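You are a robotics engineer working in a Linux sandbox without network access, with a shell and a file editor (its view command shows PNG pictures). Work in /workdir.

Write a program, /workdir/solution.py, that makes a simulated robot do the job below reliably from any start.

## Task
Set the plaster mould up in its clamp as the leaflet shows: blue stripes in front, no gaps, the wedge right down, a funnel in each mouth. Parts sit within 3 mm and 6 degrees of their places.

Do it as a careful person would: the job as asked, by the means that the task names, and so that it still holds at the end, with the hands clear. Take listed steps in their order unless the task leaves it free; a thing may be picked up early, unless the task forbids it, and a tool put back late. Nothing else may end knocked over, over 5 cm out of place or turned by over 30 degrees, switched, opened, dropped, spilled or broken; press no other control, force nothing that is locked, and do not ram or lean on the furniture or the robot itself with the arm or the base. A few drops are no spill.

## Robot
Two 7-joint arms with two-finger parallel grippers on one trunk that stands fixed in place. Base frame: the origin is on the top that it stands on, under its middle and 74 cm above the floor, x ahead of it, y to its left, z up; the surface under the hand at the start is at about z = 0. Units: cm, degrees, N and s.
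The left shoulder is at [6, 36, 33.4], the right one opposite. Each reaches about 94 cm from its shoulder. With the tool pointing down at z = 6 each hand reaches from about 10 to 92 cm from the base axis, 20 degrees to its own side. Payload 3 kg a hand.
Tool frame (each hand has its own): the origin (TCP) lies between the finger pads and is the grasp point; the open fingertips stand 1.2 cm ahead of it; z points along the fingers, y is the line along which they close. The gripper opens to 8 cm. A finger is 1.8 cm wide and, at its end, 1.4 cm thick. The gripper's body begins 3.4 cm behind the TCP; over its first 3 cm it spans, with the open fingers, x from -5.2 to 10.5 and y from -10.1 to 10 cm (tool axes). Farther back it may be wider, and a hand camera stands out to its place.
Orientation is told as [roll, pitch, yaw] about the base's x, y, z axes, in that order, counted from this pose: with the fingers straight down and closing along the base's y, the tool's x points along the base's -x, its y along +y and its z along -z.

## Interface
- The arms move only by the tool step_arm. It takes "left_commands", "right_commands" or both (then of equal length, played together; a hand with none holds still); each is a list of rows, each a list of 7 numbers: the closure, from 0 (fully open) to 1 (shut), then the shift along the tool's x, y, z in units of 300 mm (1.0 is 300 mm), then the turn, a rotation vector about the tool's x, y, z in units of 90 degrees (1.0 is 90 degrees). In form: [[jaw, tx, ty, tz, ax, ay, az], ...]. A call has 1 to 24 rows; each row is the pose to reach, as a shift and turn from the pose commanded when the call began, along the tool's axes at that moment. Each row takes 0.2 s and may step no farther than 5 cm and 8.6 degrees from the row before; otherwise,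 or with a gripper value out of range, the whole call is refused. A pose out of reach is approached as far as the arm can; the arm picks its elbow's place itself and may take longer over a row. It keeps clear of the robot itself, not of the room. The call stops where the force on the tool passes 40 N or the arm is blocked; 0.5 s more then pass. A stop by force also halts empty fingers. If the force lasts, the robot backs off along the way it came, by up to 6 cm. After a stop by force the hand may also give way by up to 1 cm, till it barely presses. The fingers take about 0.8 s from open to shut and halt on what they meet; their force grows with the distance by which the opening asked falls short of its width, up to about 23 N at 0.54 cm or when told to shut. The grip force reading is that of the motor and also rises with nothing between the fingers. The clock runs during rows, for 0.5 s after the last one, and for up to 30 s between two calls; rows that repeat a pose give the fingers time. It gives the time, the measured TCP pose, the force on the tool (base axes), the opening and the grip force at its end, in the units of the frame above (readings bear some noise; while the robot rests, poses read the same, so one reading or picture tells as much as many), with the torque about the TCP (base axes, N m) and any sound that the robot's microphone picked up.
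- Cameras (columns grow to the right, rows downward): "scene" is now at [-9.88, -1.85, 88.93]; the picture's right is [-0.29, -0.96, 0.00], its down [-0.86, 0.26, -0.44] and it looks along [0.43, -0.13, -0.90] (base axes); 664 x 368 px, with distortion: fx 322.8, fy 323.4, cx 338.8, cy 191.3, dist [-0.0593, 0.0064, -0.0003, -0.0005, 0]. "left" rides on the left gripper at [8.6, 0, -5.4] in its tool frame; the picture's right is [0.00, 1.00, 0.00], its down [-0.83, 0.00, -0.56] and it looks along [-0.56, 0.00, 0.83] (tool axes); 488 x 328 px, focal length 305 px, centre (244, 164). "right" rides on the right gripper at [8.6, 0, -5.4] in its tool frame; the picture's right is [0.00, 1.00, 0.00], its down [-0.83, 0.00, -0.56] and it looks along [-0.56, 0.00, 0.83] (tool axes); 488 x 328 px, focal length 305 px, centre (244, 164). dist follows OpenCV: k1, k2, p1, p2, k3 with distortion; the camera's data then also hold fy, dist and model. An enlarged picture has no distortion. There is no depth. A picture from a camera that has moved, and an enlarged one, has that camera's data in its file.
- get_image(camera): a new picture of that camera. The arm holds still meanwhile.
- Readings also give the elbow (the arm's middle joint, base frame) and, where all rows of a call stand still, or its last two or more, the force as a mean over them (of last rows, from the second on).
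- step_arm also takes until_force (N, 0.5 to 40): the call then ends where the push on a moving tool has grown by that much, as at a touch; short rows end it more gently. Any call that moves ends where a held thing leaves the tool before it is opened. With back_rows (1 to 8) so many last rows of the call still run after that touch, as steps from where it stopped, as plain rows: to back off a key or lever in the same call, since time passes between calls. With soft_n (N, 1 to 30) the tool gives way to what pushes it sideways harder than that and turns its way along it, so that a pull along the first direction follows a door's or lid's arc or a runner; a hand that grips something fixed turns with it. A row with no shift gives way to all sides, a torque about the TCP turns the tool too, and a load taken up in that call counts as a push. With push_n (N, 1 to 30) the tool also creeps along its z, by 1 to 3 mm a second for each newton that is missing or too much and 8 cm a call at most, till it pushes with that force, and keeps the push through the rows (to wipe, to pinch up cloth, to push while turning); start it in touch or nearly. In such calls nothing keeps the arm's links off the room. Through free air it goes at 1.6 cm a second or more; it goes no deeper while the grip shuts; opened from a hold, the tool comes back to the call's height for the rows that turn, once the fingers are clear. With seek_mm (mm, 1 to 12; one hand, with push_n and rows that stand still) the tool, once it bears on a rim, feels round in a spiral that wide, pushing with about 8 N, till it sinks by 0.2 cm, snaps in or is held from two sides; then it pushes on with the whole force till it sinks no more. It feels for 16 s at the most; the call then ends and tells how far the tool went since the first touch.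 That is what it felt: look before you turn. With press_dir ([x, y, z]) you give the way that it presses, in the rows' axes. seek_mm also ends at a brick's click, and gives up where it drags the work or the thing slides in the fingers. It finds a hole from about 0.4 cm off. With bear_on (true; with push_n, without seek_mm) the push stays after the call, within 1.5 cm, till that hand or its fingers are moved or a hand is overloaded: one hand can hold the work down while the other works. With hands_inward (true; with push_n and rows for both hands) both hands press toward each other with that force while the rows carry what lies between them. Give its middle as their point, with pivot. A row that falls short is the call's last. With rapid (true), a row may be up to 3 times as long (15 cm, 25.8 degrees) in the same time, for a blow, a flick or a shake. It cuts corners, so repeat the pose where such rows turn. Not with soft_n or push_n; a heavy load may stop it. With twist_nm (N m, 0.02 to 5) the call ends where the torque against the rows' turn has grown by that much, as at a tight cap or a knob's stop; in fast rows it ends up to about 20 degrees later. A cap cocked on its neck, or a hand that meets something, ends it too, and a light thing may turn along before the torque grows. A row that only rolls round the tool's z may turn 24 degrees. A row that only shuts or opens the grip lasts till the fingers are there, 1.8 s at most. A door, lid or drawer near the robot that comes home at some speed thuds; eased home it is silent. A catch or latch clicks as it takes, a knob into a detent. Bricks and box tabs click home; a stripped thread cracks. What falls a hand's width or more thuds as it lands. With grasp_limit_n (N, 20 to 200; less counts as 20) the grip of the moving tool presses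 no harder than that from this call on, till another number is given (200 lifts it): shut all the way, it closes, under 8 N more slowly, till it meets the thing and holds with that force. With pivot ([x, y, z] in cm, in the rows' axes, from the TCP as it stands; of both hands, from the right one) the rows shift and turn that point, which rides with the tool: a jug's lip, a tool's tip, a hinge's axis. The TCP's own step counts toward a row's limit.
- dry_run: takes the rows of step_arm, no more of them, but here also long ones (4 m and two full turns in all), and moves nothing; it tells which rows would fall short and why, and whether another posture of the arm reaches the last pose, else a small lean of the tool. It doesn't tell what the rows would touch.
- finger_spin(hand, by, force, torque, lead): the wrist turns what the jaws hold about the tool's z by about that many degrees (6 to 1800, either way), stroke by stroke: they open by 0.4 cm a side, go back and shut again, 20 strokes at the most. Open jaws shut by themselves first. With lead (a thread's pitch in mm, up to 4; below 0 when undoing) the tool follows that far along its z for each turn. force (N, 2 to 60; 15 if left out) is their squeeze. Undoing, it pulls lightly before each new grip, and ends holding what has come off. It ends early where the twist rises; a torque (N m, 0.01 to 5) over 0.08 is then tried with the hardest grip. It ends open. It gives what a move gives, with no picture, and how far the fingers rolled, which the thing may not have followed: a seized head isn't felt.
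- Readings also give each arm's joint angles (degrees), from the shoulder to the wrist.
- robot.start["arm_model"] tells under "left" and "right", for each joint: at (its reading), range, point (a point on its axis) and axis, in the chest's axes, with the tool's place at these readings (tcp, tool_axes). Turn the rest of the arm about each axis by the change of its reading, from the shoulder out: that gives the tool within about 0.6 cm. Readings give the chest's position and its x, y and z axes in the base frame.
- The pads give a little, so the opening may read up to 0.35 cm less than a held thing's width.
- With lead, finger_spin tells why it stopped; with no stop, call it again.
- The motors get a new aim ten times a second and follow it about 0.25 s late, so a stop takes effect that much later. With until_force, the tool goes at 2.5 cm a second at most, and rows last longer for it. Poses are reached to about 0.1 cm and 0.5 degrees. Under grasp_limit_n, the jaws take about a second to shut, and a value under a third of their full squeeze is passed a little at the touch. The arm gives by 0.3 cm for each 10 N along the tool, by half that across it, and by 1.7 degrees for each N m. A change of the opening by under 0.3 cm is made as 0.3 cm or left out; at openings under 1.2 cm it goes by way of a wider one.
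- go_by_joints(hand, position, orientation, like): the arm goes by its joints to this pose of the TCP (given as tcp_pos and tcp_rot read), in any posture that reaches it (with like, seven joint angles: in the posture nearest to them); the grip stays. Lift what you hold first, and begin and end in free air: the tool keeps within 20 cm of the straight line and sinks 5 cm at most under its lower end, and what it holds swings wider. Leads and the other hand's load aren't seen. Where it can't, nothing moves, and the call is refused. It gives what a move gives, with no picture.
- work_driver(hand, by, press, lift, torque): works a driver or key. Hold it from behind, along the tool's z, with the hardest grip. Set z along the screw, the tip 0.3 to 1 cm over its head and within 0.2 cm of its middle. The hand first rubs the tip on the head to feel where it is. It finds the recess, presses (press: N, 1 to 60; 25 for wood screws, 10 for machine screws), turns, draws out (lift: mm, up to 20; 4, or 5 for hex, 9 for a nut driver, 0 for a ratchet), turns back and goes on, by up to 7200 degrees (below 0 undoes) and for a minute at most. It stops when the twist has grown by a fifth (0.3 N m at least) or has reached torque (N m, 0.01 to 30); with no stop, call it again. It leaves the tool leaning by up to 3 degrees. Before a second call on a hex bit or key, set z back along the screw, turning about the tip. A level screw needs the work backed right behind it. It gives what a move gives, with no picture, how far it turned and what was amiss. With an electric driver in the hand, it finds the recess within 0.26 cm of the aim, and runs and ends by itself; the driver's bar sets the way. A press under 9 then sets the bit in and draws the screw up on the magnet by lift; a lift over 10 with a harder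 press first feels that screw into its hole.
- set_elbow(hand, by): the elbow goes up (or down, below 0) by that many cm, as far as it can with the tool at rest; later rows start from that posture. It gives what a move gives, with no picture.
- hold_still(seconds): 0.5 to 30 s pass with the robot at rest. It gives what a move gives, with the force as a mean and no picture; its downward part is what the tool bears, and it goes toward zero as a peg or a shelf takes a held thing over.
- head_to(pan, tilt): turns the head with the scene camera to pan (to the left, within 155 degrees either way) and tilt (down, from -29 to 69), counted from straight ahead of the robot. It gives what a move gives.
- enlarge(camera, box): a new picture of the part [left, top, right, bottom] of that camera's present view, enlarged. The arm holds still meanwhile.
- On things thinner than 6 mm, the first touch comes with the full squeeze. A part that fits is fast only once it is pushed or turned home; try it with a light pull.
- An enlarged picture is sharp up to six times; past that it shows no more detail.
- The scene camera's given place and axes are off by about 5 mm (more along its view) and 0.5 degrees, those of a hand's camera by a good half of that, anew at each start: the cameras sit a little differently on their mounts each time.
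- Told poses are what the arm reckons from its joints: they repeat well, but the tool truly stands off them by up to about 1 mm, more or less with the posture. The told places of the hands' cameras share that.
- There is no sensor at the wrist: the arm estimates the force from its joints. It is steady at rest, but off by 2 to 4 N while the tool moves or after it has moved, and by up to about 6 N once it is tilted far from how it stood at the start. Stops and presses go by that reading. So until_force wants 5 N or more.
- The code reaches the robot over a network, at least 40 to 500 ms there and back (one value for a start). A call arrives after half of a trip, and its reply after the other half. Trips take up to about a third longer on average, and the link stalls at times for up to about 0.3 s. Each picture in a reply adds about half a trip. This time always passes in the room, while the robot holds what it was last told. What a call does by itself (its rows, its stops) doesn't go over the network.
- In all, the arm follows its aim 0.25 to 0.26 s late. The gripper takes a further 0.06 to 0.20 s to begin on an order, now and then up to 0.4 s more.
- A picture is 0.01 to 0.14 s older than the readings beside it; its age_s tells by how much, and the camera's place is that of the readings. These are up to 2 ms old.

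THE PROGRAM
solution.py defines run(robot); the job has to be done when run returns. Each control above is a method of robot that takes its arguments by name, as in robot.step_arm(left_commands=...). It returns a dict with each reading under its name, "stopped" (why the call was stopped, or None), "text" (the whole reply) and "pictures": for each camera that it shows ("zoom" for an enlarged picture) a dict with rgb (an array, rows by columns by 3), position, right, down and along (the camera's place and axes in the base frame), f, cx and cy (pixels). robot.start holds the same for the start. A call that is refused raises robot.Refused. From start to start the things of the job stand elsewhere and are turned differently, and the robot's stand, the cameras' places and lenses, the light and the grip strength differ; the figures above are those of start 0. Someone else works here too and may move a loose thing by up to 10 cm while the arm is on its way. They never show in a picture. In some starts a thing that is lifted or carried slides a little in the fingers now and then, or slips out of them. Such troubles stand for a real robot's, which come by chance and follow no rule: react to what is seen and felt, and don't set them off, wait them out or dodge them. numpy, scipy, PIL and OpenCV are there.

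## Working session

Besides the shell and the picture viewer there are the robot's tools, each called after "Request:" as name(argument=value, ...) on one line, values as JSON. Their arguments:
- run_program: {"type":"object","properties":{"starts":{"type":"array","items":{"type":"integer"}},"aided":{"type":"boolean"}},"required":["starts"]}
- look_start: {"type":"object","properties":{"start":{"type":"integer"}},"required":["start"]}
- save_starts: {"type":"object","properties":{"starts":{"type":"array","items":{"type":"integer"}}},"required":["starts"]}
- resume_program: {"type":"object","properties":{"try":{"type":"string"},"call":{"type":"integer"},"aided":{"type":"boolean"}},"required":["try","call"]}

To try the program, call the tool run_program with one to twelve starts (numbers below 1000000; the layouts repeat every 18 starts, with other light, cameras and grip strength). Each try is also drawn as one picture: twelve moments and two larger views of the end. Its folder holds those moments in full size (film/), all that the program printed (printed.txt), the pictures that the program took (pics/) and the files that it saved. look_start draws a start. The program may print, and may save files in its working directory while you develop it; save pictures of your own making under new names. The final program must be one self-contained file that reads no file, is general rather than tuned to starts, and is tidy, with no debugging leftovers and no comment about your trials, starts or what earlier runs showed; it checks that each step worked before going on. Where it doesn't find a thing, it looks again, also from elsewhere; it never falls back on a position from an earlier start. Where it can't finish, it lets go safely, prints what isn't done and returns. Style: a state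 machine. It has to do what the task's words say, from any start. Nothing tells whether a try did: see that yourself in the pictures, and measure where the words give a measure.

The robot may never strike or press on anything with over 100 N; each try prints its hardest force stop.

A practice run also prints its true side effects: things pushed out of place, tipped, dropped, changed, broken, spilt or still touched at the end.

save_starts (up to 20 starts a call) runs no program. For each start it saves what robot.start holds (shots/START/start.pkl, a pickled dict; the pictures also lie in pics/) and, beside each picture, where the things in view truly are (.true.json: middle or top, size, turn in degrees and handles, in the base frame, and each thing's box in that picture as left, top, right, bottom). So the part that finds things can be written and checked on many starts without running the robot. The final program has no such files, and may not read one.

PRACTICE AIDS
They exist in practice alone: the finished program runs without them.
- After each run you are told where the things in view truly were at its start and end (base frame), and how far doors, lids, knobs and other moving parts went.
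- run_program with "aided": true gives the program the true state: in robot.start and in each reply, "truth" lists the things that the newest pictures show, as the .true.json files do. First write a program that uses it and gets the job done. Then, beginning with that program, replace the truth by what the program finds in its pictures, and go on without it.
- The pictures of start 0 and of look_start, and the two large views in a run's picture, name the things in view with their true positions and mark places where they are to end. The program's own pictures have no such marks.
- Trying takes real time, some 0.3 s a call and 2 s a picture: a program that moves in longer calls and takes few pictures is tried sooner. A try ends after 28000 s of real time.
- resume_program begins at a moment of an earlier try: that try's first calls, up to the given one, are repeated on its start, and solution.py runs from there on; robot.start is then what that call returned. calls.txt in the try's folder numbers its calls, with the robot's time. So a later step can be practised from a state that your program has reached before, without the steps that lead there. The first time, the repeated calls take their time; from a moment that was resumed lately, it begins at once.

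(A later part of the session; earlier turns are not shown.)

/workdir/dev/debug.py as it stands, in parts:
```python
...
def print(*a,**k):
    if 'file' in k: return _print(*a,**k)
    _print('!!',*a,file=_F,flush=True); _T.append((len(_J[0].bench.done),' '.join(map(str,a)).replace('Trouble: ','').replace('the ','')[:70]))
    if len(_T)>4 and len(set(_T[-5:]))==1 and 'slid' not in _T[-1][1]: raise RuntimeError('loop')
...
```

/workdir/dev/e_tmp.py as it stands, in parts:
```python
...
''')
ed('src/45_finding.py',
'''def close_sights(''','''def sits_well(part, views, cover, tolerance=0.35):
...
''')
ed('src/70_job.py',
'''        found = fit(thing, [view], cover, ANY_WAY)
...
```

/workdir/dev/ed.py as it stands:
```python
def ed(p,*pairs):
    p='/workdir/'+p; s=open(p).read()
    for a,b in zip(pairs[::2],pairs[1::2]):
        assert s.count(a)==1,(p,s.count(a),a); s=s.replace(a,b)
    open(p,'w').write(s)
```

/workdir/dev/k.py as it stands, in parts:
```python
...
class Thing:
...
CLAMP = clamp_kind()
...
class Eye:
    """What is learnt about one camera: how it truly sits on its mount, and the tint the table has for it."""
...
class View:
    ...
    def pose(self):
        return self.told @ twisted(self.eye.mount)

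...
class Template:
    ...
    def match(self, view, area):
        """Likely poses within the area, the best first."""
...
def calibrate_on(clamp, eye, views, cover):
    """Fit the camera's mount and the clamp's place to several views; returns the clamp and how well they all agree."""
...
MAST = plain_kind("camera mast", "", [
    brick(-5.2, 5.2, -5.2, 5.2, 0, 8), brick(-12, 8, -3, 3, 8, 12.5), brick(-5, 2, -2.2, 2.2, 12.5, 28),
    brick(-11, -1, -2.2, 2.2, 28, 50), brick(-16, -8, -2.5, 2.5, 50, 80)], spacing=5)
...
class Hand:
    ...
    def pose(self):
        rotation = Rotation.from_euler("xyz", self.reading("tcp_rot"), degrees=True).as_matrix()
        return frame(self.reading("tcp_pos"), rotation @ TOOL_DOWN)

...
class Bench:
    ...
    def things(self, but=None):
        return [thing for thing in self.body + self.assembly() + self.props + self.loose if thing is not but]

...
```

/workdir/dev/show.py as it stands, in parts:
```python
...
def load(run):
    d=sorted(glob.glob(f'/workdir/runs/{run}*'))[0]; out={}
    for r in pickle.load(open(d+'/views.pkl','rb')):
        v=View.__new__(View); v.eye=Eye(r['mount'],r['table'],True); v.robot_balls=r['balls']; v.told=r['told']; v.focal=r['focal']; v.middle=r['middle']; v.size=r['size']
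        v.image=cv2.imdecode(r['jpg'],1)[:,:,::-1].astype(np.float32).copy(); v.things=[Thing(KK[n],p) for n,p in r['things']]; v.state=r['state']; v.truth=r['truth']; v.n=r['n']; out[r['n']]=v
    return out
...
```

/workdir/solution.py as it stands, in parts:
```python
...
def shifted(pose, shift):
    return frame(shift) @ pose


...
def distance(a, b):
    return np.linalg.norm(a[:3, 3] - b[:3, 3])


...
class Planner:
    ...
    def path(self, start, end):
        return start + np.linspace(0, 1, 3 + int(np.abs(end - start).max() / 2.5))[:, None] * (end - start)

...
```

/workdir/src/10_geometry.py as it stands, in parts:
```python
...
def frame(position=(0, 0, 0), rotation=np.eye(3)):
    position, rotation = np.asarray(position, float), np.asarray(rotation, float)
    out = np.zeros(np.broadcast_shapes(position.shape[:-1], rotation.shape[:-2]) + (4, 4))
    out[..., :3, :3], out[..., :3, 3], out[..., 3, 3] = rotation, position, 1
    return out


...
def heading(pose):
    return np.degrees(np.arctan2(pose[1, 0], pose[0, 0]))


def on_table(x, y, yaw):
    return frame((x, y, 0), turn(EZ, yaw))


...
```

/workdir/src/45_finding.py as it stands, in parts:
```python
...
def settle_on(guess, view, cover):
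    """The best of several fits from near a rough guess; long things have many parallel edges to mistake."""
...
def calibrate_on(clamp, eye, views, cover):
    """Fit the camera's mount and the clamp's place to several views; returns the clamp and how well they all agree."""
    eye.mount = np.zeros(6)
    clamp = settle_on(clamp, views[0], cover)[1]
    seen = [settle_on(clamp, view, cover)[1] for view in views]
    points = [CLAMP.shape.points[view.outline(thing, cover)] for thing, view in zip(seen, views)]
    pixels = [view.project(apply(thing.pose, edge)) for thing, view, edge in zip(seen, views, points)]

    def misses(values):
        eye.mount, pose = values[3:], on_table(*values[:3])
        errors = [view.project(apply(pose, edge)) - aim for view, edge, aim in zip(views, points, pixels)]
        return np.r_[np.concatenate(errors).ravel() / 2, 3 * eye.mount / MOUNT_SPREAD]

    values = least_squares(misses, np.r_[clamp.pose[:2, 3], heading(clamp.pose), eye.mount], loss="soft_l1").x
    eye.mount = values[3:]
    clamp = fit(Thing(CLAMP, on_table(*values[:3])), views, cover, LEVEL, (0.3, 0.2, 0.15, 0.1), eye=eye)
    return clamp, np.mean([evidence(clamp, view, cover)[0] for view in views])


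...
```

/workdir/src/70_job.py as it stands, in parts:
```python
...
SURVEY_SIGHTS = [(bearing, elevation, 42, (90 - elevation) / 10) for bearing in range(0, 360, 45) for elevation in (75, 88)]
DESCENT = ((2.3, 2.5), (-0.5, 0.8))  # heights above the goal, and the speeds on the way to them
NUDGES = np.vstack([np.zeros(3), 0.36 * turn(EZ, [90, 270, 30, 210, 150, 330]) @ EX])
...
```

View /workdir/v/a.png

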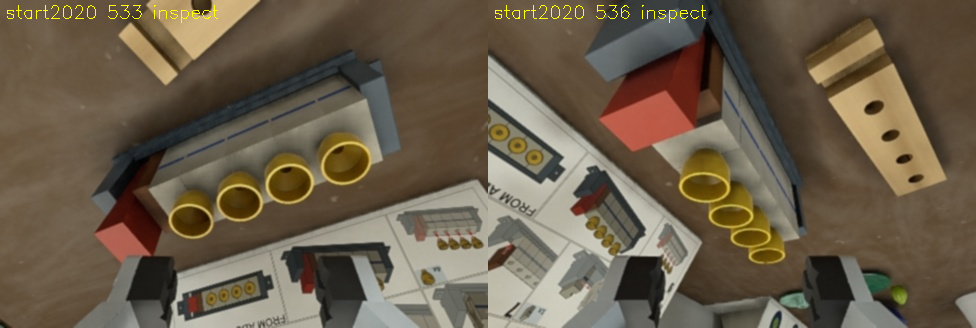

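Request:
run_program(starts=[2028,2029,2031,2032,2033,2037,2039,2043,2045,2048,2049,2050])

```text
start 2028: the program ran to its end; ended at 1500 s after 614 calls; force stops 0; side effects: none; picture: runs/032_start2028/film.png
truly, at the start (base frame, cm): keyed mould end middle [33.8, 38.1, 3.9], turned 164.0 degrees; middle mould piece middle [48.7, -5.1, 3.9], turned -160.0 degrees; middle mould piece middle [29.5, 19.9, 3.9], turned -62.0 degrees; middle mould piece middle [33.8, -32.7, 3.9], turned -74.0 degrees; socketed mould end middle [13.5, 4.7, 3.9], turned 122.0 degrees; pressure block middle [46.6, -21.1, 3.5], turned -48.0 degrees; red wedge middle [24.6, -21.6, 0.8], turned -138.0 degrees; slip funnel middle [27.5, 7.5, 2.9], turned -90.0 degrees; slip funnel middle [27.5, 2.9, 2.9], turned -90.0 degrees; slip funnel middle [27.5, -1.7, 2.9], turned -90.0 degrees; slip funnel middle [27.5, -6.3, 2.9], turned -90.0 degrees; leaflet middle [64.1, -1.4, 13.3], turned -91.0 degrees; funnel stand middle [27.5, -1.7, 1.1], turned -90.0 degrees; middle fountain dish middle [48.5, 59.5, 1.3], turned -90.0 degrees; large fountain dish middle [34.5, 54.5, 1.3], turned -90.0 degrees
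truly, at the end (base frame, cm): keyed mould end middle [39.5, 9.0, 5.1], turned -90.0 degrees; middle mould piece middle [39.4, 1.2, 5.1], turned -90.0 degrees; middle mould piece middle [39.5, -3.0, 5.1], turned -90.0 degrees; middle mould piece middle [39.4, 5.4, 5.1], turned -90.0 degrees; socketed mould end middle [39.4, -6.5, 5.1], turned -90.0 degrees; pressure block middle [39.5, -9.0, 4.7], turned -90.0 degrees; red wedge middle [39.5, -11.5, 6.4], turned -90.0 degrees; slip funnel middle [39.5, -0.7, 9.7], turned -49.0 degrees; slip funnel middle [39.5, -5.0, 9.7], turned -148.0 degrees; slip funnel middle [39.4, 3.5, 9.7], turned -34.0 degrees; slip funnel middle [39.5, 7.7, 9.7], turned -90.0 degrees
calls 614 done 11 troubles 1 moves 15 real 2321s 563MB |6:wedge slipped from jaws.x1

start 2029: the program ran to its end; ended at 1103 s after 543 calls; force stops 0; side effects: none; picture: runs/032_start2029/film.png
truly, at the start (base frame, cm): keyed mould end middle [47.5, -0.2, 3.9], turned -97.0 degrees; middle mould piece middle [16.3, -8.4, 3.9], turned 58.0 degrees; middle mould piece middle [36.0, 17.4, 3.9], turned 158.0 degrees; middle mould piece middle [57.2, -42.2, 3.9], turned -141.0 degrees; socketed mould end middle [47.6, 13.3, 3.9], turned 170.0 degrees; pressure block middle [44.8, -29.6, 3.5], turned -151.0 degrees; red wedge middle [33.1, -27.5, 0.8], turned -164.0 degrees; slip funnel middle [27.5, 8.1, 2.0], turned 106.0 degrees; slip funnel middle [29.0, -8.2, 2.9], turned -83.0 degrees; slip funnel middle [29.6, -12.7, 2.9], turned -83.0 degrees; slip funnel middle [30.2, -17.3, 2.9], turned -83.0 degrees; leaflet middle [62.1, -1.7, 13.3], turned -90.0 degrees; middle fountain dish middle [48.5, 54.5, 1.3], turned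 -90.0 degrees
truly, at the end (base frame, cm): keyed mould end middle [39.5, 4.0, 5.1], turned -90.0 degrees; middle mould piece middle [39.5, -8.1, 5.1], turned -89.0 degrees; middle mould piece middle [39.5, 0.3, 5.1], turned -90.0 degrees; middle mould piece middle [39.5, -3.9, 5.1], turned -89.0 degrees; socketed mould end middle [39.6, -11.6, 5.1], turned -89.0 degrees; pressure block middle [39.5, -14.1, 4.7], turned 91.0 degrees; red wedge middle [39.5, -16.5, 6.4], turned -89.0 degrees; slip funnel middle [39.4, 2.6, 9.7], turned 174.0 degrees; slip funnel middle [39.5, -5.8, 9.7], turned -132.0 degrees; slip funnel middle [39.6, -10.1, 9.7], turned -178.0 degrees; slip funnel middle [39.5, -1.7, 9.7], turned -52.0 degrees
calls 543 done 11 troubles 0 moves 13 real 2016s 563MB

start 2031: the program ran to its end; ended at 1106 s after 554 calls; force stops 0; side effects: none; picture: runs/032_start2031/film.png
truly, at the start (base frame, cm): keyed mould end middle [45.1, 9.8, 3.9], turned 93.0 degrees; middle mould piece middle [4.9, -11.0, 3.9], turned -160.0 degrees; middle mould piece middle [37.4, 29.7, 3.9], turned 174.0 degrees; middle mould piece middle [43.4, -18.9, 3.9], turned -87.0 degrees; socketed mould end middle [38.7, 20.8, 3.9], turned -16.0 degrees; pressure block middle [15.5, -13.4, 3.5], turned 6.0 degrees; red wedge middle [31.8, -27.4, 0.8], turned 41.0 degrees; slip funnel middle [27.0, 16.9, 2.9], turned -101.0 degrees; slip funnel middle [26.2, 12.4, 2.9], turned -101.0 degrees; slip funnel middle [25.3, 7.9, 2.9], turned -101.0 degrees; slip funnel middle [24.5, 3.3, 2.9], turned -101.0 degrees; leaflet middle [60.3, 1.0, 13.3], turned -90.0 degrees; funnel stand middle [25.3, 7.8, 1.1], turned -101.0 degrees
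truly, at the end (base frame, cm): keyed mould end middle [34.5, 8.9, 5.1], turned -90.0 degrees; middle mould piece middle [34.5, -3.1, 5.1], turned -90.0 degrees; middle mould piece middle [34.5, 5.3, 5.1], turned -90.0 degrees; middle mould piece middle [34.5, 1.1, 5.1], turned -90.0 degrees; socketed mould end middle [34.5, -6.5, 5.1], turned -90.0 degrees; pressure block middle [34.4, -9.0, 4.7], turned -90.0 degrees; red wedge middle [34.4, -11.5, 6.4], turned -90.0 degrees; slip funnel middle [34.6, 7.6, 9.7], turned -35.0 degrees; slip funnel middle [34.5, 3.5, 9.7], turned -129.0 degrees; slip funnel middle [34.4, -5.0, 9.7], turned -6.0 degrees; slip funnel middle [34.5, -0.8, 9.7], turned -52.0 degrees
calls 554 done 11 troubles 0 moves 13 real 1962s 591MB

start 2032: the program ran to its end; ended at 1085 s after 565 calls; force stops 0; side effects: none; picture: runs/032_start2032/film.png
truly, at the start (base frame, cm): keyed mould end middle [48.9, 21.2, 3.9], turned 131.0 degrees; middle mould piece middle [28.3, -40.7, 3.9], turned -132.0 degrees; middle mould piece middle [24.9, 15.3, 3.9], turned 175.0 degrees; middle mould piece middle [48.4, -27.7, 3.9], turned 56.0 degrees; socketed mould end middle [49.5, 10.9, 3.9], turned -20.0 degrees; pressure block middle [18.0, -13.1, 3.5], turned 30.0 degrees; red wedge middle [21.1, -24.3, 0.8], turned 176.0 degrees; slip funnel middle [23.6, 8.8, 1.4], turned 60.0 degrees; slip funnel middle [26.4, -1.8, 2.9], turned -84.0 degrees; slip funnel middle [26.9, -6.4, 2.9], turned -84.0 degrees; slip funnel middle [27.4, -11.0, 2.9], turned -84.0 degrees; leaflet middle [64.2, -8.8, 13.3], turned -90.0 degrees
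truly, at the end (base frame, cm): keyed mould end middle [39.4, 3.9, 5.1], turned -90.0 degrees; middle mould piece middle [39.5, -8.1, 5.1], turned -90.0 degrees; middle mould piece middle [39.4, 0.3, 5.1], turned -90.0 degrees; middle mould piece middle [39.4, -3.9, 5.1], turned -90.0 degrees; socketed mould end middle [39.5, -11.5, 5.1], turned -90.0 degrees; pressure block middle [39.5, -14.0, 4.7], turned -90.0 degrees; red wedge middle [39.5, -16.5, 6.4], turned -90.0 degrees; slip funnel middle [39.5, -10.0, 9.7], turned 89.0 degrees; slip funnel middle [39.4, 2.6, 9.7], turned -42.0 degrees; slip funnel middle [39.4, -5.9, 9.7], turned -139.0 degrees; slip funnel middle [39.4, -1.6, 9.7], turned -132.0 degrees
calls 565 done 11 troubles 1 moves 13 real 1937s 563MB |0:keyed mould end slipped from jaws.x1

start 2033: the program ran to its end; ended at 1015 s after 517 calls; force stops 0; side effects: none; picture: runs/032_start2033/film.png
truly, at the start (base frame, cm): keyed mould end middle [31.3, 4.8, 3.9], turned -44.0 degrees; middle mould piece middle [45.3, -43.4, 3.9], turned -146.0 degrees; middle mould piece middle [19.9, 11.9, 3.9], turned 21.0 degrees; middle mould piece middle [49.8, -25.7, 3.9], turned 75.0 degrees; socketed mould end middle [40.9, 10.7, 3.9], turned 64.0 degrees; pressure block middle [47.9, -35.4, 3.5], turned 98.0 degrees; red wedge middle [26.7, -27.2, 5.7], turned -86.0 degrees; slip funnel middle [23.9, 0.0, 2.0], turned 173.0 degrees; slip funnel middle [25.7, -13.0, 2.9], turned -86.0 degrees; slip funnel middle [26.0, -17.6, 2.9], turned -86.0 degrees; slip funnel middle [26.4, -22.2, 2.9], turned -86.0 degrees; leaflet middle [65.2, -17.0, 13.3], turned -90.0 degrees; middle fountain dish middle [48.5, 44.5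, 1.3], turned -90.0 degrees; large fountain dish middle [34.5, 39.5, 1.3], turned -90.0 degrees; funnel stand middle [26.1, -17.6, 1.1], turned -86.0 degrees
truly, at the end (base frame, cm): keyed mould end middle [39.5, -6.1, 5.1], turned -91.0 degrees; middle mould piece middle [39.5, -13.9, 5.1], turned -90.0 degrees; middle mould piece middle [39.5, -9.7, 5.1], turned -91.0 degrees; middle mould piece middle [39.4, -18.1, 5.1], turned -90.0 degrees; socketed mould end middle [39.4, -21.6, 5.1], turned -90.0 degrees; pressure block middle [39.5, -24.1, 4.7], turned 90.0 degrees; red wedge middle [39.3, -26.5, 6.4], turned -90.0 degrees; slip funnel middle [39.6, -7.4, 9.7], turned -178.0 degrees; slip funnel middle [39.4, -15.9, 9.7], turned -38.0 degrees; slip funnel middle [39.5, -11.7, 9.7], turned 52.0 degrees; slip funnel middle [39.4, -20.1, 9.7], turned 152.0 degrees
calls 517 done 11 troubles 1 moves 12 real 1699s 563MB |3:middle mould piece has been moved.x1

start 2037: the program ran to its end; ended at 1046 s after 460 calls; force stops 0; side effects: none; picture: runs/032_start2037/film.png
truly, at the start (base frame, cm): keyed mould end middle [24.3, 22.0, 3.9], turned -33.0 degrees; middle mould piece middle [32.5, -29.0, 3.9], turned 159.0 degrees; middle mould piece middle [44.4, 24.0, 3.9], turned 49.0 degrees; middle mould piece middle [45.5, -43.9, 3.9], turned -77.0 degrees; socketed mould end middle [40.9, 9.7, 3.9], turned 60.0 degrees; pressure block middle [49.6, -6.4, 3.5], turned -5.0 degrees; red wedge middle [27.5, -21.4, 5.7], turned -90.0 degrees; slip funnel middle [23.6, 5.6, 2.0], turned 39.0 degrees; slip funnel middle [27.5, -7.1, 2.9], turned -90.0 degrees; slip funnel middle [27.5, -11.7, 2.9], turned -90.0 degrees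; slip funnel middle [27.5, -16.3, 2.9], turned -90.0 degrees; leaflet middle [62.9, -6.8, 13.3], turned -88.0 degrees; middle fountain dish middle [48.5, 49.5, 1.3], turned -90.0 degrees
truly, at the end (base frame, cm): keyed mould end middle [39.5, -1.1, 5.1], turned -90.0 degrees; middle mould piece middle [39.5, -4.7, 5.1], turned -90.0 degrees; middle mould piece middle [39.5, -13.1, 5.1], turned -90.0 degrees; middle mould piece middle [39.5, -8.9, 5.1], turned -90.0 degrees; socketed mould end middle [39.5, -16.5, 5.1], turned -90.0 degrees; pressure block middle [39.5, -19.0, 4.7], turned -90.0 degrees; red wedge middle [39.6, -21.5, 6.4], turned -90.0 degrees; slip funnel middle [39.5, -2.3, 9.7], turned 29.0 degrees; slip funnel middle [39.5, -10.9, 9.7], turned -58.0 degrees; slip funnel middle [39.5, -15.1, 9.7], turned -141.0 degrees; slip funnel middle [39.5, -6.6, 9.7], turned -68.0 degrees
calls 460 done 11 troubles 0 moves 11 real 1890s 563MB

start 2039: the program ran to its end; ended at 1094 s after 555 calls; force stops 0; side effects: none; picture: runs/032_start2039/film.png
truly, at the start (base frame, cm): keyed mould end middle [45.9, 19.8, 3.9], turned -180.0 degrees; middle mould piece middle [16.8, -8.2, 3.9], turned -42.0 degrees; middle mould piece middle [49.7, 4.3, 3.9], turned -170.0 degrees; middle mould piece middle [47.7, -27.5, 3.9], turned -60.0 degrees; socketed mould end middle [49.6, -6.3, 3.9], turned 42.0 degrees; pressure block middle [38.4, -37.9, 3.5], turned 58.0 degrees; red wedge middle [30.8, -25.4, 0.8], turned 138.0 degrees; slip funnel middle [31.2, 11.3, 2.9], turned -96.0 degrees; slip funnel middle [30.7, 6.7, 2.9], turned -96.0 degrees; slip funnel middle [30.2, 2.1, 2.9], turned -96.0 degrees; slip funnel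 middle [29.7, -2.4, 2.9], turned -96.0 degrees; leaflet middle [64.3, 1.6, 13.3], turned -91.0 degrees; funnel stand middle [30.2, 2.1, 1.1], turned -96.0 degrees
truly, at the end (base frame, cm): keyed mould end middle [39.5, 3.9, 5.1], turned -90.0 degrees; middle mould piece middle [39.5, -3.9, 5.1], turned -90.0 degrees; middle mould piece middle [39.5, 0.3, 5.1], turned -90.0 degrees; middle mould piece middle [39.5, -8.1, 5.1], turned -90.0 degrees; socketed mould end middle [39.5, -11.5, 5.1], turned -90.0 degrees; pressure block middle [39.5, -14.0, 4.7], turned 90.0 degrees; red wedge middle [39.4, -16.5, 6.4], turned -90.0 degrees; slip funnel middle [39.5, 2.7, 9.7], turned 135.0 degrees; slip funnel middle [39.5, -1.5, 9.7], turned -131.0 degrees; slip funnel middle [39.4, -5.7, 9.7], turned 71.0 degrees; slip funnel middle [39.4, -9.9, 9.7], turned -171.0 degrees
calls 555 done 11 troubles 1 moves 14 real 1883s 588MB |5:pressure block slid in jaws.x1

start 2043: the program ran to its end; ended at 1269 s after 550 calls; force stops 0; side effects: none; picture: runs/032_start2043/film.png
truly, at the start (base frame, cm): keyed mould end middle [35.6, 12.7, 3.9], turned 36.0 degrees; middle mould piece middle [37.2, -34.4, 3.9], turned -2.0 degrees; middle mould piece middle [31.4, 20.8, 3.9], turned 114.0 degrees; middle mould piece middle [41.6, -20.2, 3.9], turned 3.0 degrees; socketed mould end middle [29.0, 3.9, 3.9], turned 100.0 degrees; pressure block middle [27.4, -34.9, 3.5], turned -158.0 degrees; red wedge middle [26.4, -24.0, 5.7], turned -78.0 degrees; slip funnel middle [21.3, 5.1, 2.0], turned -179.0 degrees; slip funnel middle [23.5, -10.0, 2.9], turned -78.0 degrees; slip funnel middle [24.4, -14.5, 2.9], turned -78.0 degrees; slip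 funnel middle [25.4, -19.0, 2.9], turned -78.0 degrees; leaflet middle [55.8, -2.9, 13.3], turned -91.0 degrees
truly, at the end (base frame, cm): keyed mould end middle [34.5, -1.1, 5.1], turned -90.0 degrees; middle mould piece middle [34.4, -13.1, 5.1], turned -90.0 degrees; middle mould piece middle [34.5, -8.9, 5.1], turned -90.0 degrees; middle mould piece middle [34.4, -4.7, 5.1], turned -90.0 degrees; socketed mould end middle [34.5, -16.5, 5.1], turned -90.0 degrees; pressure block middle [34.5, -19.1, 4.7], turned -90.0 degrees; red wedge middle [34.6, -21.5, 6.4], turned -90.0 degrees; slip funnel middle [34.5, -2.4, 9.7], turned -122.0 degrees; slip funnel middle [34.4, -6.5, 9.7], turned -116.0 degrees; slip funnel middle [34.5, -10.8, 9.7], turned -112.0 degrees; slip funnel middle [34.5, -15.0, 9.7], turned -179.0 degrees
calls 550 done 11 troubles 1 moves 13 real 2034s 564MB |1:hand met something on its way to middle mould piece.x1

start 2045: the program ran to its end; ended at 1085 s after 523 calls; force stops 0; side effects: none; picture: runs/032_start2045/film.png
truly, at the start (base frame, cm): keyed mould end middle [25.4, 18.7, 3.9], turned -47.0 degrees; middle mould piece middle [40.6, -16.8, 3.9], turned 179.0 degrees; middle mould piece middle [9.0, 8.1, 3.9], turned -146.0 degrees; middle mould piece middle [38.8, -30.8, 3.9], turned 22.0 degrees; socketed mould end middle [39.3, 24.7, 3.9], turned -160.0 degrees; pressure block middle [16.6, -18.5, 3.5], turned 164.0 degrees; red wedge middle [20.6, -9.9, 5.7], turned -106.0 degrees; slip funnel middle [25.9, 8.3, 2.9], turned -106.0 degrees; slip funnel middle [24.6, 3.8, 2.9], turned -106.0 degrees; slip funnel middle [23.3, -0.6, 2.9], turned -106.0 degrees; slip funnel middle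 [22.0, -5.0, 2.9], turned -106.0 degrees; leaflet middle [62.4, 11.6, 13.3], turned -97.0 degrees; large fountain dish middle [34.5, 59.5, 1.3], turned -90.0 degrees; middle fountain dish middle [48.5, 64.5, 1.3], turned -90.0 degrees
truly, at the end (base frame, cm): keyed mould end middle [39.4, 14.0, 5.1], turned -90.0 degrees; middle mould piece middle [39.4, 10.4, 5.1], turned -90.0 degrees; middle mould piece middle [39.4, 2.0, 5.1], turned -90.0 degrees; middle mould piece middle [39.5, 6.2, 5.1], turned -90.0 degrees; socketed mould end middle [39.5, -1.5, 5.1], turned -90.0 degrees; pressure block middle [39.5, -4.0, 4.7], turned 90.0 degrees; red wedge middle [39.4, -6.5, 6.4], turned -90.0 degrees; slip funnel middle [39.4, 4.3, 9.7], turned 135.0 degrees; slip funnel middle [39.4, 0.1, 9.7], turned -86.0 degrees; slip funnel middle [39.4, 12.6, 9.7], turned -38.0 degrees; slip funnel middle [39.4, 8.3, 9.7], turned -71.0 degrees
calls 523 done 11 troubles 0 moves 12 real 1817s 563MB

start 2048: the program ran to its end; ended at 1299 s after 570 calls; force stops 0; side effects: none; picture: runs/032_start2048/film.png
truly, at the start (base frame, cm): keyed mould end middle [38.6, 13.6, 3.9], turned -125.0 degrees; middle mould piece middle [14.0, -20.9, 3.9], turned -161.0 degrees; middle mould piece middle [11.0, -6.0, 3.9], turned 174.0 degrees; middle mould piece middle [31.0, -37.4, 3.9], turned -60.0 degrees; socketed mould end middle [14.4, 1.2, 3.9], turned 71.0 degrees; pressure block middle [22.4, -27.3, 3.5], turned -79.0 degrees; red wedge middle [23.5, -16.3, 5.7], turned -89.0 degrees; slip funnel middle [15.8, 7.7, 2.0], turned -79.0 degrees; slip funnel middle [23.3, -2.1, 2.9], turned -89.0 degrees; slip funnel middle [23.4, -6.7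, 2.9], turned -89.0 degrees; slip funnel middle [23.4, -11.3, 2.9], turned -89.0 degrees; leaflet middle [55.7, -14.9, 13.3], turned -92.0 degrees
truly, at the end (base frame, cm): keyed mould end middle [34.5, 3.9, 5.1], turned -90.0 degrees; middle mould piece middle [34.5, -8.1, 5.1], turned -90.0 degrees; middle mould piece middle [34.5, -3.9, 5.1], turned -90.0 degrees; middle mould piece middle [34.5, 0.3, 5.1], turned -90.0 degrees; socketed mould end middle [34.5, -11.5, 5.1], turned -90.0 degrees; pressure block middle [34.5, -14.0, 4.7], turned -90.0 degrees; red wedge middle [34.5, -16.5, 6.4], turned -90.0 degrees; slip funnel middle [34.4, 2.7, 9.7], turned -86.0 degrees; slip funnel middle [34.5, -10.0, 9.7], turned 47.0 degrees; slip funnel middle [34.5, -5.9, 9.7], turned 33.0 degrees; slip funnel middle [34.4, -1.6, 9.7], turned 38.0 degrees
calls 570 done 11 troubles 0 moves 14 real 2200s 563MB

start 2049: the program ran to its end; ended at 1686 s after 756 calls; force stops 0; side effects: none; picture: runs/032_start2049/film.png
truly, at the start (base frame, cm): keyed mould end middle [45.1, 9.8, 3.9], turned 93.0 degrees; middle mould piece middle [4.9, -11.0, 3.9], turned -160.0 degrees; middle mould piece middle [37.4, 29.7, 3.9], turned 174.0 degrees; middle mould piece middle [43.4, -18.9, 3.9], turned -87.0 degrees; socketed mould end middle [38.7, 20.8, 3.9], turned -16.0 degrees; pressure block middle [15.5, -13.4, 3.5], turned 6.0 degrees; red wedge middle [31.8, -27.4, 0.8], turned 41.0 degrees; slip funnel middle [27.0, 16.9, 2.9], turned -101.0 degrees; slip funnel middle [26.2, 12.4, 2.9], turned -101.0 degrees; slip funnel middle [25.3, 7.9, 2.9], turned -101.0 degrees; slip funnel middle [24.5, 3.3, 2.9], turned -101.0 degrees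; leaflet middle [60.3, 1.0, 13.3], turned -90.0 degrees; funnel stand middle [25.3, 7.8, 1.1], turned -101.0 degrees; large fountain dish middle [29.5, 54.5, 1.3], turned -90.0 degrees; middle fountain dish middle [43.5, 59.5, 1.3], turned -90.0 degrees
truly, at the end (base frame, cm): keyed mould end middle [34.5, 8.9, 5.1], turned -90.0 degrees; middle mould piece middle [34.5, -3.1, 5.1], turned -90.0 degrees; middle mould piece middle [34.5, 5.3, 5.1], turned -90.0 degrees; middle mould piece middle [34.4, 1.1, 5.1], turned -90.0 degrees; socketed mould end middle [34.5, -6.5, 5.1], turned -90.0 degrees; pressure block middle [34.5, -9.0, 4.7], turned 90.0 degrees; red wedge middle [34.5, -11.5, 6.4], turned -90.0 degrees; slip funnel middle [34.6, 7.7, 9.7], turned -128.0 degrees; slip funnel middle [34.5, 3.4, 9.7], turned -125.0 degrees; slip funnel middle [34.5, -0.8, 9.7], turned -139.0 degrees; slip funnel middle [34.5, -5.1, 9.7], turned -178.0 degrees
calls 756 done 11 troubles 3 moves 15 real 2344s 590MB |0:left camera does not make out clamp.x2 |3:middle mould piece is not where it was seen.x1

start 2050: the program ran to its end; ended at 1240 s after 511 calls; force stops 1, the hardest at 40 N; side effects: none; picture: runs/032_start2050/film.png
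truly, at the start (base frame, cm): keyed mould end middle [48.9, 21.3, 3.9], turned 131.0 degrees; middle mould piece middle [28.3, -40.6, 3.9], turned -132.0 degrees; middle mould piece middle [24.9, 15.3, 3.9], turned 175.0 degrees; middle mould piece middle [48.4, -27.7, 3.9], turned 56.0 degrees; socketed mould end middle [49.5, 10.9, 3.9], turned -20.0 degrees; pressure block middle [18.0, -13.1, 3.5], turned 30.0 degrees; red wedge middle [21.1, -24.3, 0.8], turned 176.0 degrees; slip funnel middle [23.6, 8.8, 1.4], turned 60.0 degrees; slip funnel middle [26.4, -1.8, 2.9], turned -84.0 degrees; slip funnel middle [26.9, -6.4, 2.9], turned -84.0 degrees; slip funnel middle [27.4, -11.0, 2.9], turned -84.0 degrees; leaflet middle [64.2, -8.7, 13.3], turned -90.0 degrees; funnel stand middle [26.9, -6.4, 1.1], turned -84.0 degrees
truly, at the end (base frame, cm): keyed mould end middle [39.5, 4.0, 5.1], turned -90.0 degrees; middle mould piece middle [39.4, -8.1, 5.1], turned -90.0 degrees; middle mould piece middle [39.5, 0.4, 5.1], turned -90.0 degrees; middle mould piece middle [39.5, -3.9, 5.1], turned -90.0 degrees; socketed mould end middle [39.4, -11.5, 5.1], turned -90.0 degrees; pressure block middle [39.5, -14.0, 4.7], turned -90.0 degrees; red wedge middle [39.5, -16.5, 6.4], turned -90.0 degrees; slip funnel middle [39.5, -10.0, 9.7], turned 89.0 degrees; slip funnel middle [39.5, 2.6, 9.7], turned -73.0 degrees; slip funnel middle [39.5, -1.6, 9.7], turned -123.0 degrees; slip funnel middle [39.4, -5.9, 9.7], turned 5.0 degrees
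calls 511 done 11 troubles 0 moves 12 real 2022s 563MB
```

```bash
cd /workdir
echo 2050; grep -n "stopped" runs/032_start2050/log.txt | grep -v "changed by as much" | cut -c1-260; n=$(grep -n "stopped" runs/032_start2050/log.txt | grep -v "changed by as much" | head -1 | cut -d: -f1); sed -n "$((n-12)),$((n+8))p" runs/032_start2050/log.txt | cut -c1-200
echo 2043; grep -n "met something" -B16 runs/032_start2043/log.txt | cut -c1-200; grep -A22 "met something" runs/032_start2043/log.txt | grep "middle" | cut -c1-150
echo 2049; grep -n "calibrate_on\|mount\|!!" runs/032_start2049/log.txt | cut -c1-160; grep -h calibrate_on runs/03[12]_*/log.txt | awk '{print $2}' | sort | tr '\n' ' '
```

```text
2050
602:  #430 t1028 step l [-0.02 -0.01  2.87] {'until_force': 8} p[39.48, -1.61, 11.48] r[0.1, 0.1, -80.0] F[2.5, -0.7, -0.5] w3.35 stopped in row 17 (left hand): the force on the tool passed its limit at 40 N (the readings are from after the stop); the commande
   hold d [ 0.02  0.02 -0.06] [-0.  0. -0.] 
  #420 t1006 step l [-1.59  3.42 -4.54]  p[30.33, -4.79, 11.7] r[0.5, -0.8, -54.4] F[1.0, -0.2, 0.0] w3.35   
  #421 t1010 step l [-0.8   2.64 -2.92]  p[32.96, -3.88, 14.65] r[0.7, 0.2, -66.7] F[-2.2, 0.0, -1.5] w3.35   
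  #422 t1014 step l [-0.53  6.94 -3.91]  p[39.49, -1.66, 18.62] r[0.1, 0.1, -80.5] F[-2.2, -0.4, -0.7] w3.35   
== lower #422
  #424 look F[-2.1 -0.6 -0.8] p[39.5  -1.66 18.61]
   hold d [ 0.01  0.01 -0.01] [-0.  0.  0.] 
  #425 t1018 step l [ 0.08 -0.    0.  ] {'until_force': 8} p[39.5, -1.66, 18.61] r[0.1, 0.1, -80.0] F[-2.6, -0.8, -1.0] w3.35   
  #426 t1021 step l [ 0.07 -0.01  4.83] {'until_force': 8} p[39.51, -1.53, 13.8] r[-0.1, -0.3, -80.0] F[2.7, -0.7, 2.3] w3.35   
  #428 look F[ 2.5 -0.8  2. ] p[39.5  -1.57 13.84]
   hold d [ 0.01 -0.   -0.01] [-0.  0.  0.] 
  #429 t1024 step l [-0.02 -0.01  0.  ] {'until_force': 8} p[39.5, -1.58, 13.84] r[0.1, 0.1, -80.0] F[2.8, -0.5, 1.8] w3.35   
  #430 t1028 step l [-0.02 -0.01  2.87] {'until_force': 8} p[39.48, -1.61, 11.48] r[0.1, 0.1, -80.0] F[2.5, -0.7, -0.5] w3.35 stopped in row 17 (left hand): the force on the tool passed its limit at 4
   clamp [39.52  5.65  0.14] -90.09
== release #430
  #431 t1030 step l [0 0 0]  p[39.48, -1.61, 11.48] r[0.1, 0.1, -80.0] F[2.6, -0.6, -0.4] w4.65   
  #432 t1032 step l [ 0.02  0.02 -9.  ]  p[39.52, -1.59, 20.47] r[0.1, 0.1, -80.0] F[0.2, -1.1, -1.0] w4.65   
== verify #432
  #434 look F[ 0.3 -1.1 -0.9] p[39.52 -1.59 20.43]
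    in_place funnel[ 7.23 -0.05  7.69][-0.8 -1.1  0.7] 0.06 True 
    agreement funnel 0.94
2043
128-  #106 look F[-0.6 -0.8  1.5] p[ 34.98 -31.83  15.8 ]
129-    identify middle mould piece margin 4.0
130-    agreement middle mould piece 0.91
131-  #107 t255 go_b l 2.0  p[41.27, -30.29, 14.83] r[-0.1, -13.8, -136.3] F[0.0, 0.1, -1.5] w7.99  q[51, 47, 12, 77, 6, 53, -81] 
132-  #109 look F[ 0.   0.4 -1.5] p[ 41.28 -30.29  14.84]
133-    identify middle mould piece margin 8.0
134-    agreement middle mould piece 0.93
135-   middle[34.98  2.49  0.08][-0.  -0.  88.5] 
136-== choose #109
137-  3s step1 left middle[34.98  2.49  0.08][-0.  -0.  88.5] final[34. -5.] cost1.3 grasp[0.5 0.  5.7] z[ 0.  0. -1.] x[-1.  0.  0.]
138-== approach #109
139-  #110 t265 go_b l 0.0  p[37.53, -34.45, 14.67] r[0.0, -0.2, -1.5] F[1.3, -1.2, 1.3] w7.99  q[70, 54, -6, 63, 5, 63, 62] 
140-  #111 t266 step l [0 0 0]  p[37.52, -34.47, 14.72] r[-0.1, -0.2, -1.5] F[0.9, -1.5, 1.4] w7.59   
141-  #112 t268 step l [ 0.04  0.03 -0.02] {'until_force': 8} p[37.4, -34.44, 14.68] r[0.0, 0.3, -1.5] F[0.5, -1.3, 1.2] w7.59   
142-  #114 look F[ 0.5 -1.3  1.1] p[ 37.42 -34.45  14.69]
143-  #115 t273 step l [-0.11  0.02  8.95] {'until_force': 8} p[37.48, -34.44, 8.99] r[-0.1, -0.1, -1.5] F[-1.0, -0.7, 3.0] w7.59 stopped in row 14 (left hand): the force on the tool changed by as muc
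144:!! Trouble: the hand met something on its way to the middle mould piece.
!! Trouble: the hand met something on its way to the middle mould piece.
2049
15:    calibrate_on 0.60 n4
16:!! Trouble: the left camera does not make out the clamp.
32:    calibrate_on 0.62 n4
33:!! Trouble: the left camera does not make out the clamp.
49:    calibrate_on 0.88 n4
50:  mount right [-0.01 -0.02 -0.32  0.13  0.21 -0.15] clamp [34.44 10.61  0.  ] -89.84
80:    calibrate_on 0.84 n4
81:  mount left [-0.25 -0.04  0.14  0.3  -0.14  0.08] clamp [34.53 10.56 -0.  ] -89.94
323:!! Trouble: the middle mould piece is not where it was seen.
0.60 0.62 0.70 0.77 0.78 0.78 0.78 0.81 0.82 0.83 0.83 0.83 0.83 0.84 0.84 0.84 0.84 0.85 0.85 0.85 0.86 0.86 0.86 0.86 0.86 0.86 0.86 0.87 0.87 0.87 0.87 0.87 0.87 0.87 0.88 0.88 0.88 0.88 0.88 0.88 0.89 0.89 0.89 0.89 0.89 0.89 0.90 0.90 0.91 0.91 
```

```bash
cd /workdir && grep -A42 "met something" runs/032_start2043/log.txt | grep -v "^  #.*go_b\|funnel\|^==\|look F" | cut -c1-170 | head -24; grep -c "" runs/032_start2049/log.txt; grep "look F" runs/032_start2049/log.txt | head -16 | awk '{print $1}' | tr '\n' ' '; grep -l "calibrate_on 0.70" runs/03[12]_*/log.txt; grep -h -A1 "calibrate_on 0.7" runs/03[12]_*/log.txt | grep -v "^--"| cut -c1-120; cat dev/show2.py dev/show.py | head -50
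```

```text
!! Trouble: the hand met something on its way to the middle mould piece.
  #117 t280 step l [-0.03 -0.02 -9.  ] {'until_force': 15} p[37.5, -34.38, 17.98] r[0.0, -0.2, -1.5] F[0.2, -1.4, 0.1] w7.59   
  #118 t281 step l [0 0 0]  p[37.5, -34.39, 17.97] r[-0.1, -0.2, -1.5] F[0.1, -1.5, 0.1] w7.99   
  #119 t283 step r [0 0 0]  p[41.04, -42.2, 58.97] r[-1.6, -4.8, 10.1] F[0.2, -2.6, 0.5] w7.99   
   leafle[ 3.84 13.47 -1.09][-0.1 -0.2 -1.4]
   middle[-20.12  -3.04   0.04][   0.     0.  -155.8]
   socket[-3.36 -5.53  0.08][   0.    -0.1 -171. ]
   pressu[35.46 -7.18 -0.  ][  0.    0.  111.9]
   middle[20.72  6.91  0.04][ 0.  0. 93.]
   wedge[23.1  -8.43  0.54][-0.   0.  11.8]
   middle[40.49  1.13  0.04][ -0.  -0. -89.]
  8s step1 left middle[20.72  6.91  0.04][ 0.  0. 93.] final[34. -5.] cost1.0 grasp[0.5 0.  5.7] z[-0.09  0.   -1.  ] x[-1.    0.    0.09]
    identify middle mould piece margin 4.0
    agreement middle mould piece 0.87
971
#19 #22 #25 #28 #49 #52 #55 #58 #79 #82 #85 #88 #91 #94 #97 #101 runs/031_start2020/log.txt
    calibrate_on 0.78 n4
  mount right [-0.35  0.23  0.02  0.11  0.29 -0.13] clamp [39.59 -4.32  0.  ] -90.09
    calibrate_on 0.78 n4
  mount right [ 0.01  0.04 -0.39  0.37 -0.15  0.04] clamp [39.51  0.61 -0.  ] -90.14
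    calibrate_on 0.70 n2
  mount left [ 0.    0.1  -0.45  0.    0.02 -0.01] clamp [ 39.51 -34.18   0.  ] -89.88
    calibrate_on 0.77 n4
  mount left [ 0.08  0.    0.27 -0.15 -0.06  0.26] clamp [39.58  0.66  0.  ] -90.52
    calibrate_on 0.78 n4
  mount left [ 0.24 -0.12 -0.68 -0.22 -0.05  0.  ] clamp [39.44  5.68 -0.  ] -89.93
"""show2.py cols RUN:n1,n2 RUN:n ... [raw]"""
from show import *
ims=[]; raw=sys.argv[-1]=='raw'
for a in sys.argv[2:len(sys.argv)-raw]:
    run,ns=a.split(':'); V=load(run+'/' if False else run)
    for n in eval(ns+','):
        n=min(V,key=lambda k:abs(k-n)); v=V[n]; im=draw(v,[] if raw else v.things); cv2.putText(im,f'{run[4:]} {n} {v.state}',(5,18),0,.6,(0,255,255),1); ims.append(im)
sheet(ims,int(sys.argv[1]))
"""show.py RUN n1,n2,.. [cols] [raw]"""
from data import *
KK={k.name:k for k in(KEYED_END,MIDDLE_PIECE,SOCKETED_END,BLOCK,WEDGE,FUNNEL,CLAMP,STAND,LEAFLET)}
def load(run):
    d=sorted(glob.glob(f'/workdir/runs/{run}*'))[0]; out={}
    for r in pickle.load(open(d+'/views.pkl','rb')):
        v=View.__new__(View); v.eye=Eye(r['mount'],r['table'],True); v.robot_balls=r['balls']; v.told=r['told']; v.focal=r['focal']; v.middle=r['middle']; v.size=r['size']
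        v.image=cv2.imdecode(r['jpg'],1)[:,:,::-1].astype(np.float32).copy(); v.things=[Thing(KK[n],p) for n,p in r['things']]; v.state=r['state']; v.truth=r['truth']; v.n=r['n']; out[r['n']]=v
    return out
if __name__=='__main__':
    V=load(sys.argv[1]); ims=[]
    for n in eval(sys.argv[2]+','):
        v=V[n]; im=draw(v,[] if len(sys.argv)>4 else v.things); cv2.putText(im,f'{n} {v.state}',(5,18),0,.6,(0,255,255),1); ims.append(im)
    sheet(ims,int(sys.argv[3]) if len(sys.argv)>3 else min(3,len(ims)))
```

```bash
cd /workdir/dev && python3 show2.py 3 032_start2043:109,114 032_start2049:19,22,25,28
```

```text
(no output)
```

View /workdir/v/a.png

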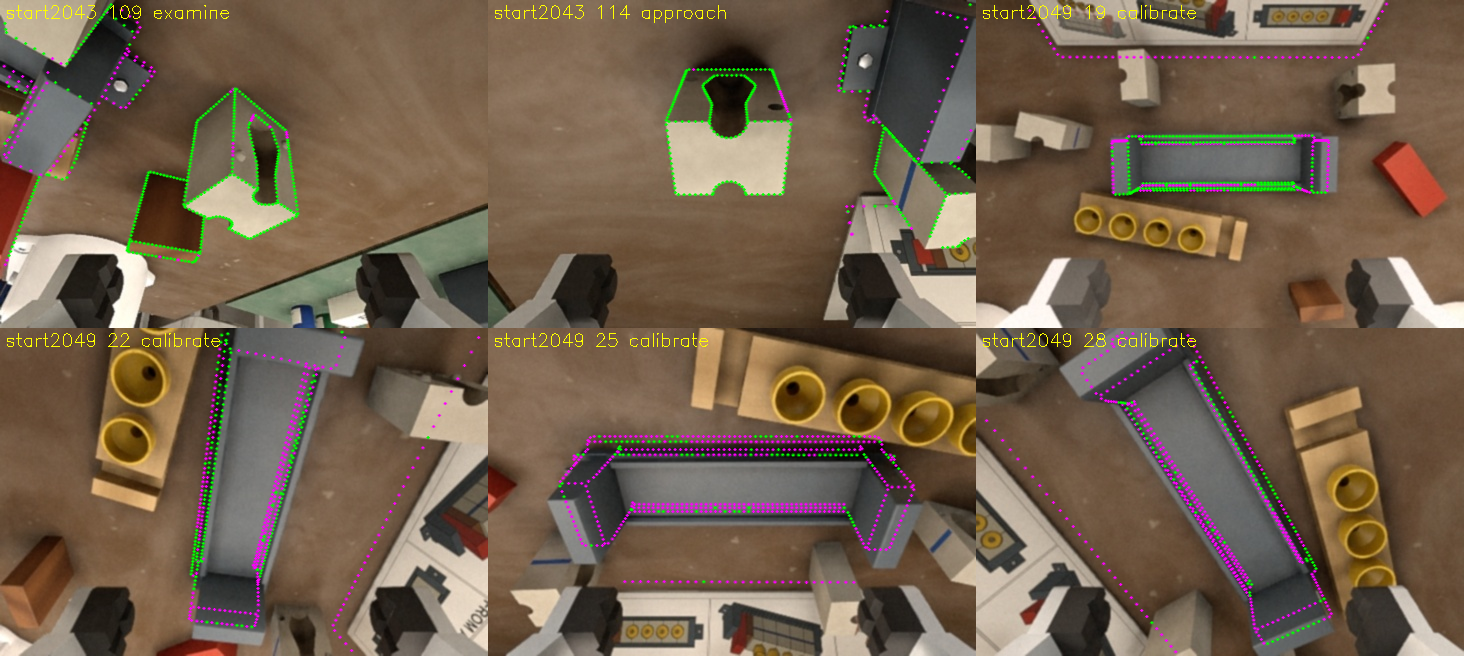

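```bash
cd /workdir/dev && cat > c5.py <<'E'
from show import *
import re,copy
body=[Thing(MAST,frame())]
def cases(run):
    V=load(run); ns=[n for n in sorted(V) if V[n].size[0]<1000]; out=[]; cur=[]
    for l in open(glob.glob(f'/workdir/runs/{run}*')[0]+'/log.txt'):
        m=re.match(r'\s+#(\d+) look',l)
        if m: cur.append(int(m[1]))
        m=re.match(r'\s+calibrate_on (\S+) n(\d)',l)
        if m: out.append((float(m[1]),[V[n] for n in cur[-int(m[2]):]]))
    return V,out
V,cs=cases('032_start2049')
for s,vs in cs[:2]:
    c=vs[0].things[0]; print(s,c.pose[:3,3].round(2),Rotation.from_matrix(c.pose[:3,:3]).as_euler('xyz',degrees=True).round(1),vs[0].eye.mount.round(2))
    for name,st in (('as is',c),('level',Thing(CLAMP,on_table(*c.pose[:2,3],heading(c.pose))))):
        eye=Eye(table=vs[0].eye.table)
        for v in vs: v.eye=eye
        cl,sc=calibrate_on(st,eye,vs,body+vs[0].things[1:]); print('  ',name,round(sc,2),cl.pose[:3,3].round(2),eye.mount.round(2))
E
python3 c5.py
```

```text
0.6 [34.08 10.85 -1.42] [ -0.1   0.1 -90.1] [-0.33 -0.02 -0.28  0.23  0.24  0.2 ]
   as is 0.53 [34.52 10.9  -0.  ] [ 0.03  0.18 -0.98  0.44 -0.33  0.26]
   level 0.83 [34.54 10.57 -0.  ] [-0.27 -0.06  0.16  0.27 -0.11  0.15]
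0.62 [34.08 10.85 -1.42] [ -0.1   0.1 -90.1] [-1.19  0.96 -1.2   1.06  1.41  0.09]
   as is 0.63 [34.46 10.6   0.  ] [-1.18  0.96 -1.2   1.05  1.39  0.12]
   level 0.81 [34.55 10.56  0.  ] [-0.23 -0.09  0.15  0.23 -0.2   0.16]
```

```bash
cd /workdir && cat > /tmp/e1.py <<'E'
import sys; sys.path.insert(0,'/workdir/dev')
from ed import ed
ed('src/45_finding.py','''    clamp = settle_on(clamp, views[0], cover)[1]
''','''    clamp = settle_on(Thing(CLAMP, on_table(*clamp.pose[:2, 3], heading(clamp.pose))), views[0], cover)[1]
''')
ed('src/70_job.py','(-0.5, 0.8))','(-0.5, 0.6))')
E
python3 /tmp/e1.py && python3 dev/build.py && cd dev && cat > c6.py <<'E'
exec(open('c5.py').read().split("V,cs=")[0])
r=np.random.default_rng(0)
for d in sorted(glob.glob('/workdir/runs/03[12]_*')):
    run=d.split('/')[-1]; V,cs=cases(run); s,vs=[c for c in cs if c[0]>.68][0]; c=vs[0].things[0]; m0=vs[0].eye.mount.copy()
    eye=Eye(table=vs[0].eye.table)
    for v in vs: v.eye=eye
    st=Thing(CLAMP,shifted(c.pose,r.normal(0,1,3)*(.5,.4,.8)))
    cl,sc=calibrate_on(st,eye,vs,body+vs[0].things[1:]); print(run[-4:],s,round(sc,2),round(distance(cl.pose,c.pose),2),np.abs(eye.mount-m0).max().round(2),end=' | ',flush=True)
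E
timeout 560 python3 c6.py; echo; cd ..; grep -n -i "debug\|truth\|open(\|pickle\|start [0-9]\|layout\|trial" solution.py; grep -c "print(" solution.py; python3 -c "import solution; print('imports ok')"
```

```text
2016 0.86 0.86 0.01 0.01 | 2017 0.91 0.9 0.0 0.01 | 2018 0.86 0.85 0.0 0.01 | 2019 0.83 0.82 0.0 0.02 | 2020 0.84 0.84 0.01 0.03 | 2021 0.87 0.86 0.01 0.02 | 2022 0.88 0.87 0.0 0.02 | 2023 0.77 0.76 0.0 0.01 | 2024 0.82 0.81 0.0 0.01 | 2025 0.81 0.81 0.0 0.01 | 2026 0.78 0.76 0.01 0.01 | 2030 0.87 0.86 0.0 0.02 | 2028 0.89 0.88 0.01 0.02 | 2029 0.9 0.88 0.0 0.01 | 2031 0.86 0.85 0.0 0.02 | 2032 0.87 0.86 0.01 0.04 | 2033 0.91 0.89 0.01 0.02 | 2037 0.89 0.88 0.0 0.01 | 2039 0.89 0.88 0.0 0.01 | 2043 0.89 0.89 0.0 0.03 | 2045 0.84 0.82 0.01 0.04 | 2048 0.86 0.86 0.01 0.03 | 2049 0.88 0.88 0.0 0.01 | 2050 0.87 0.87 0.01 0.01 | 
4
imports ok
```

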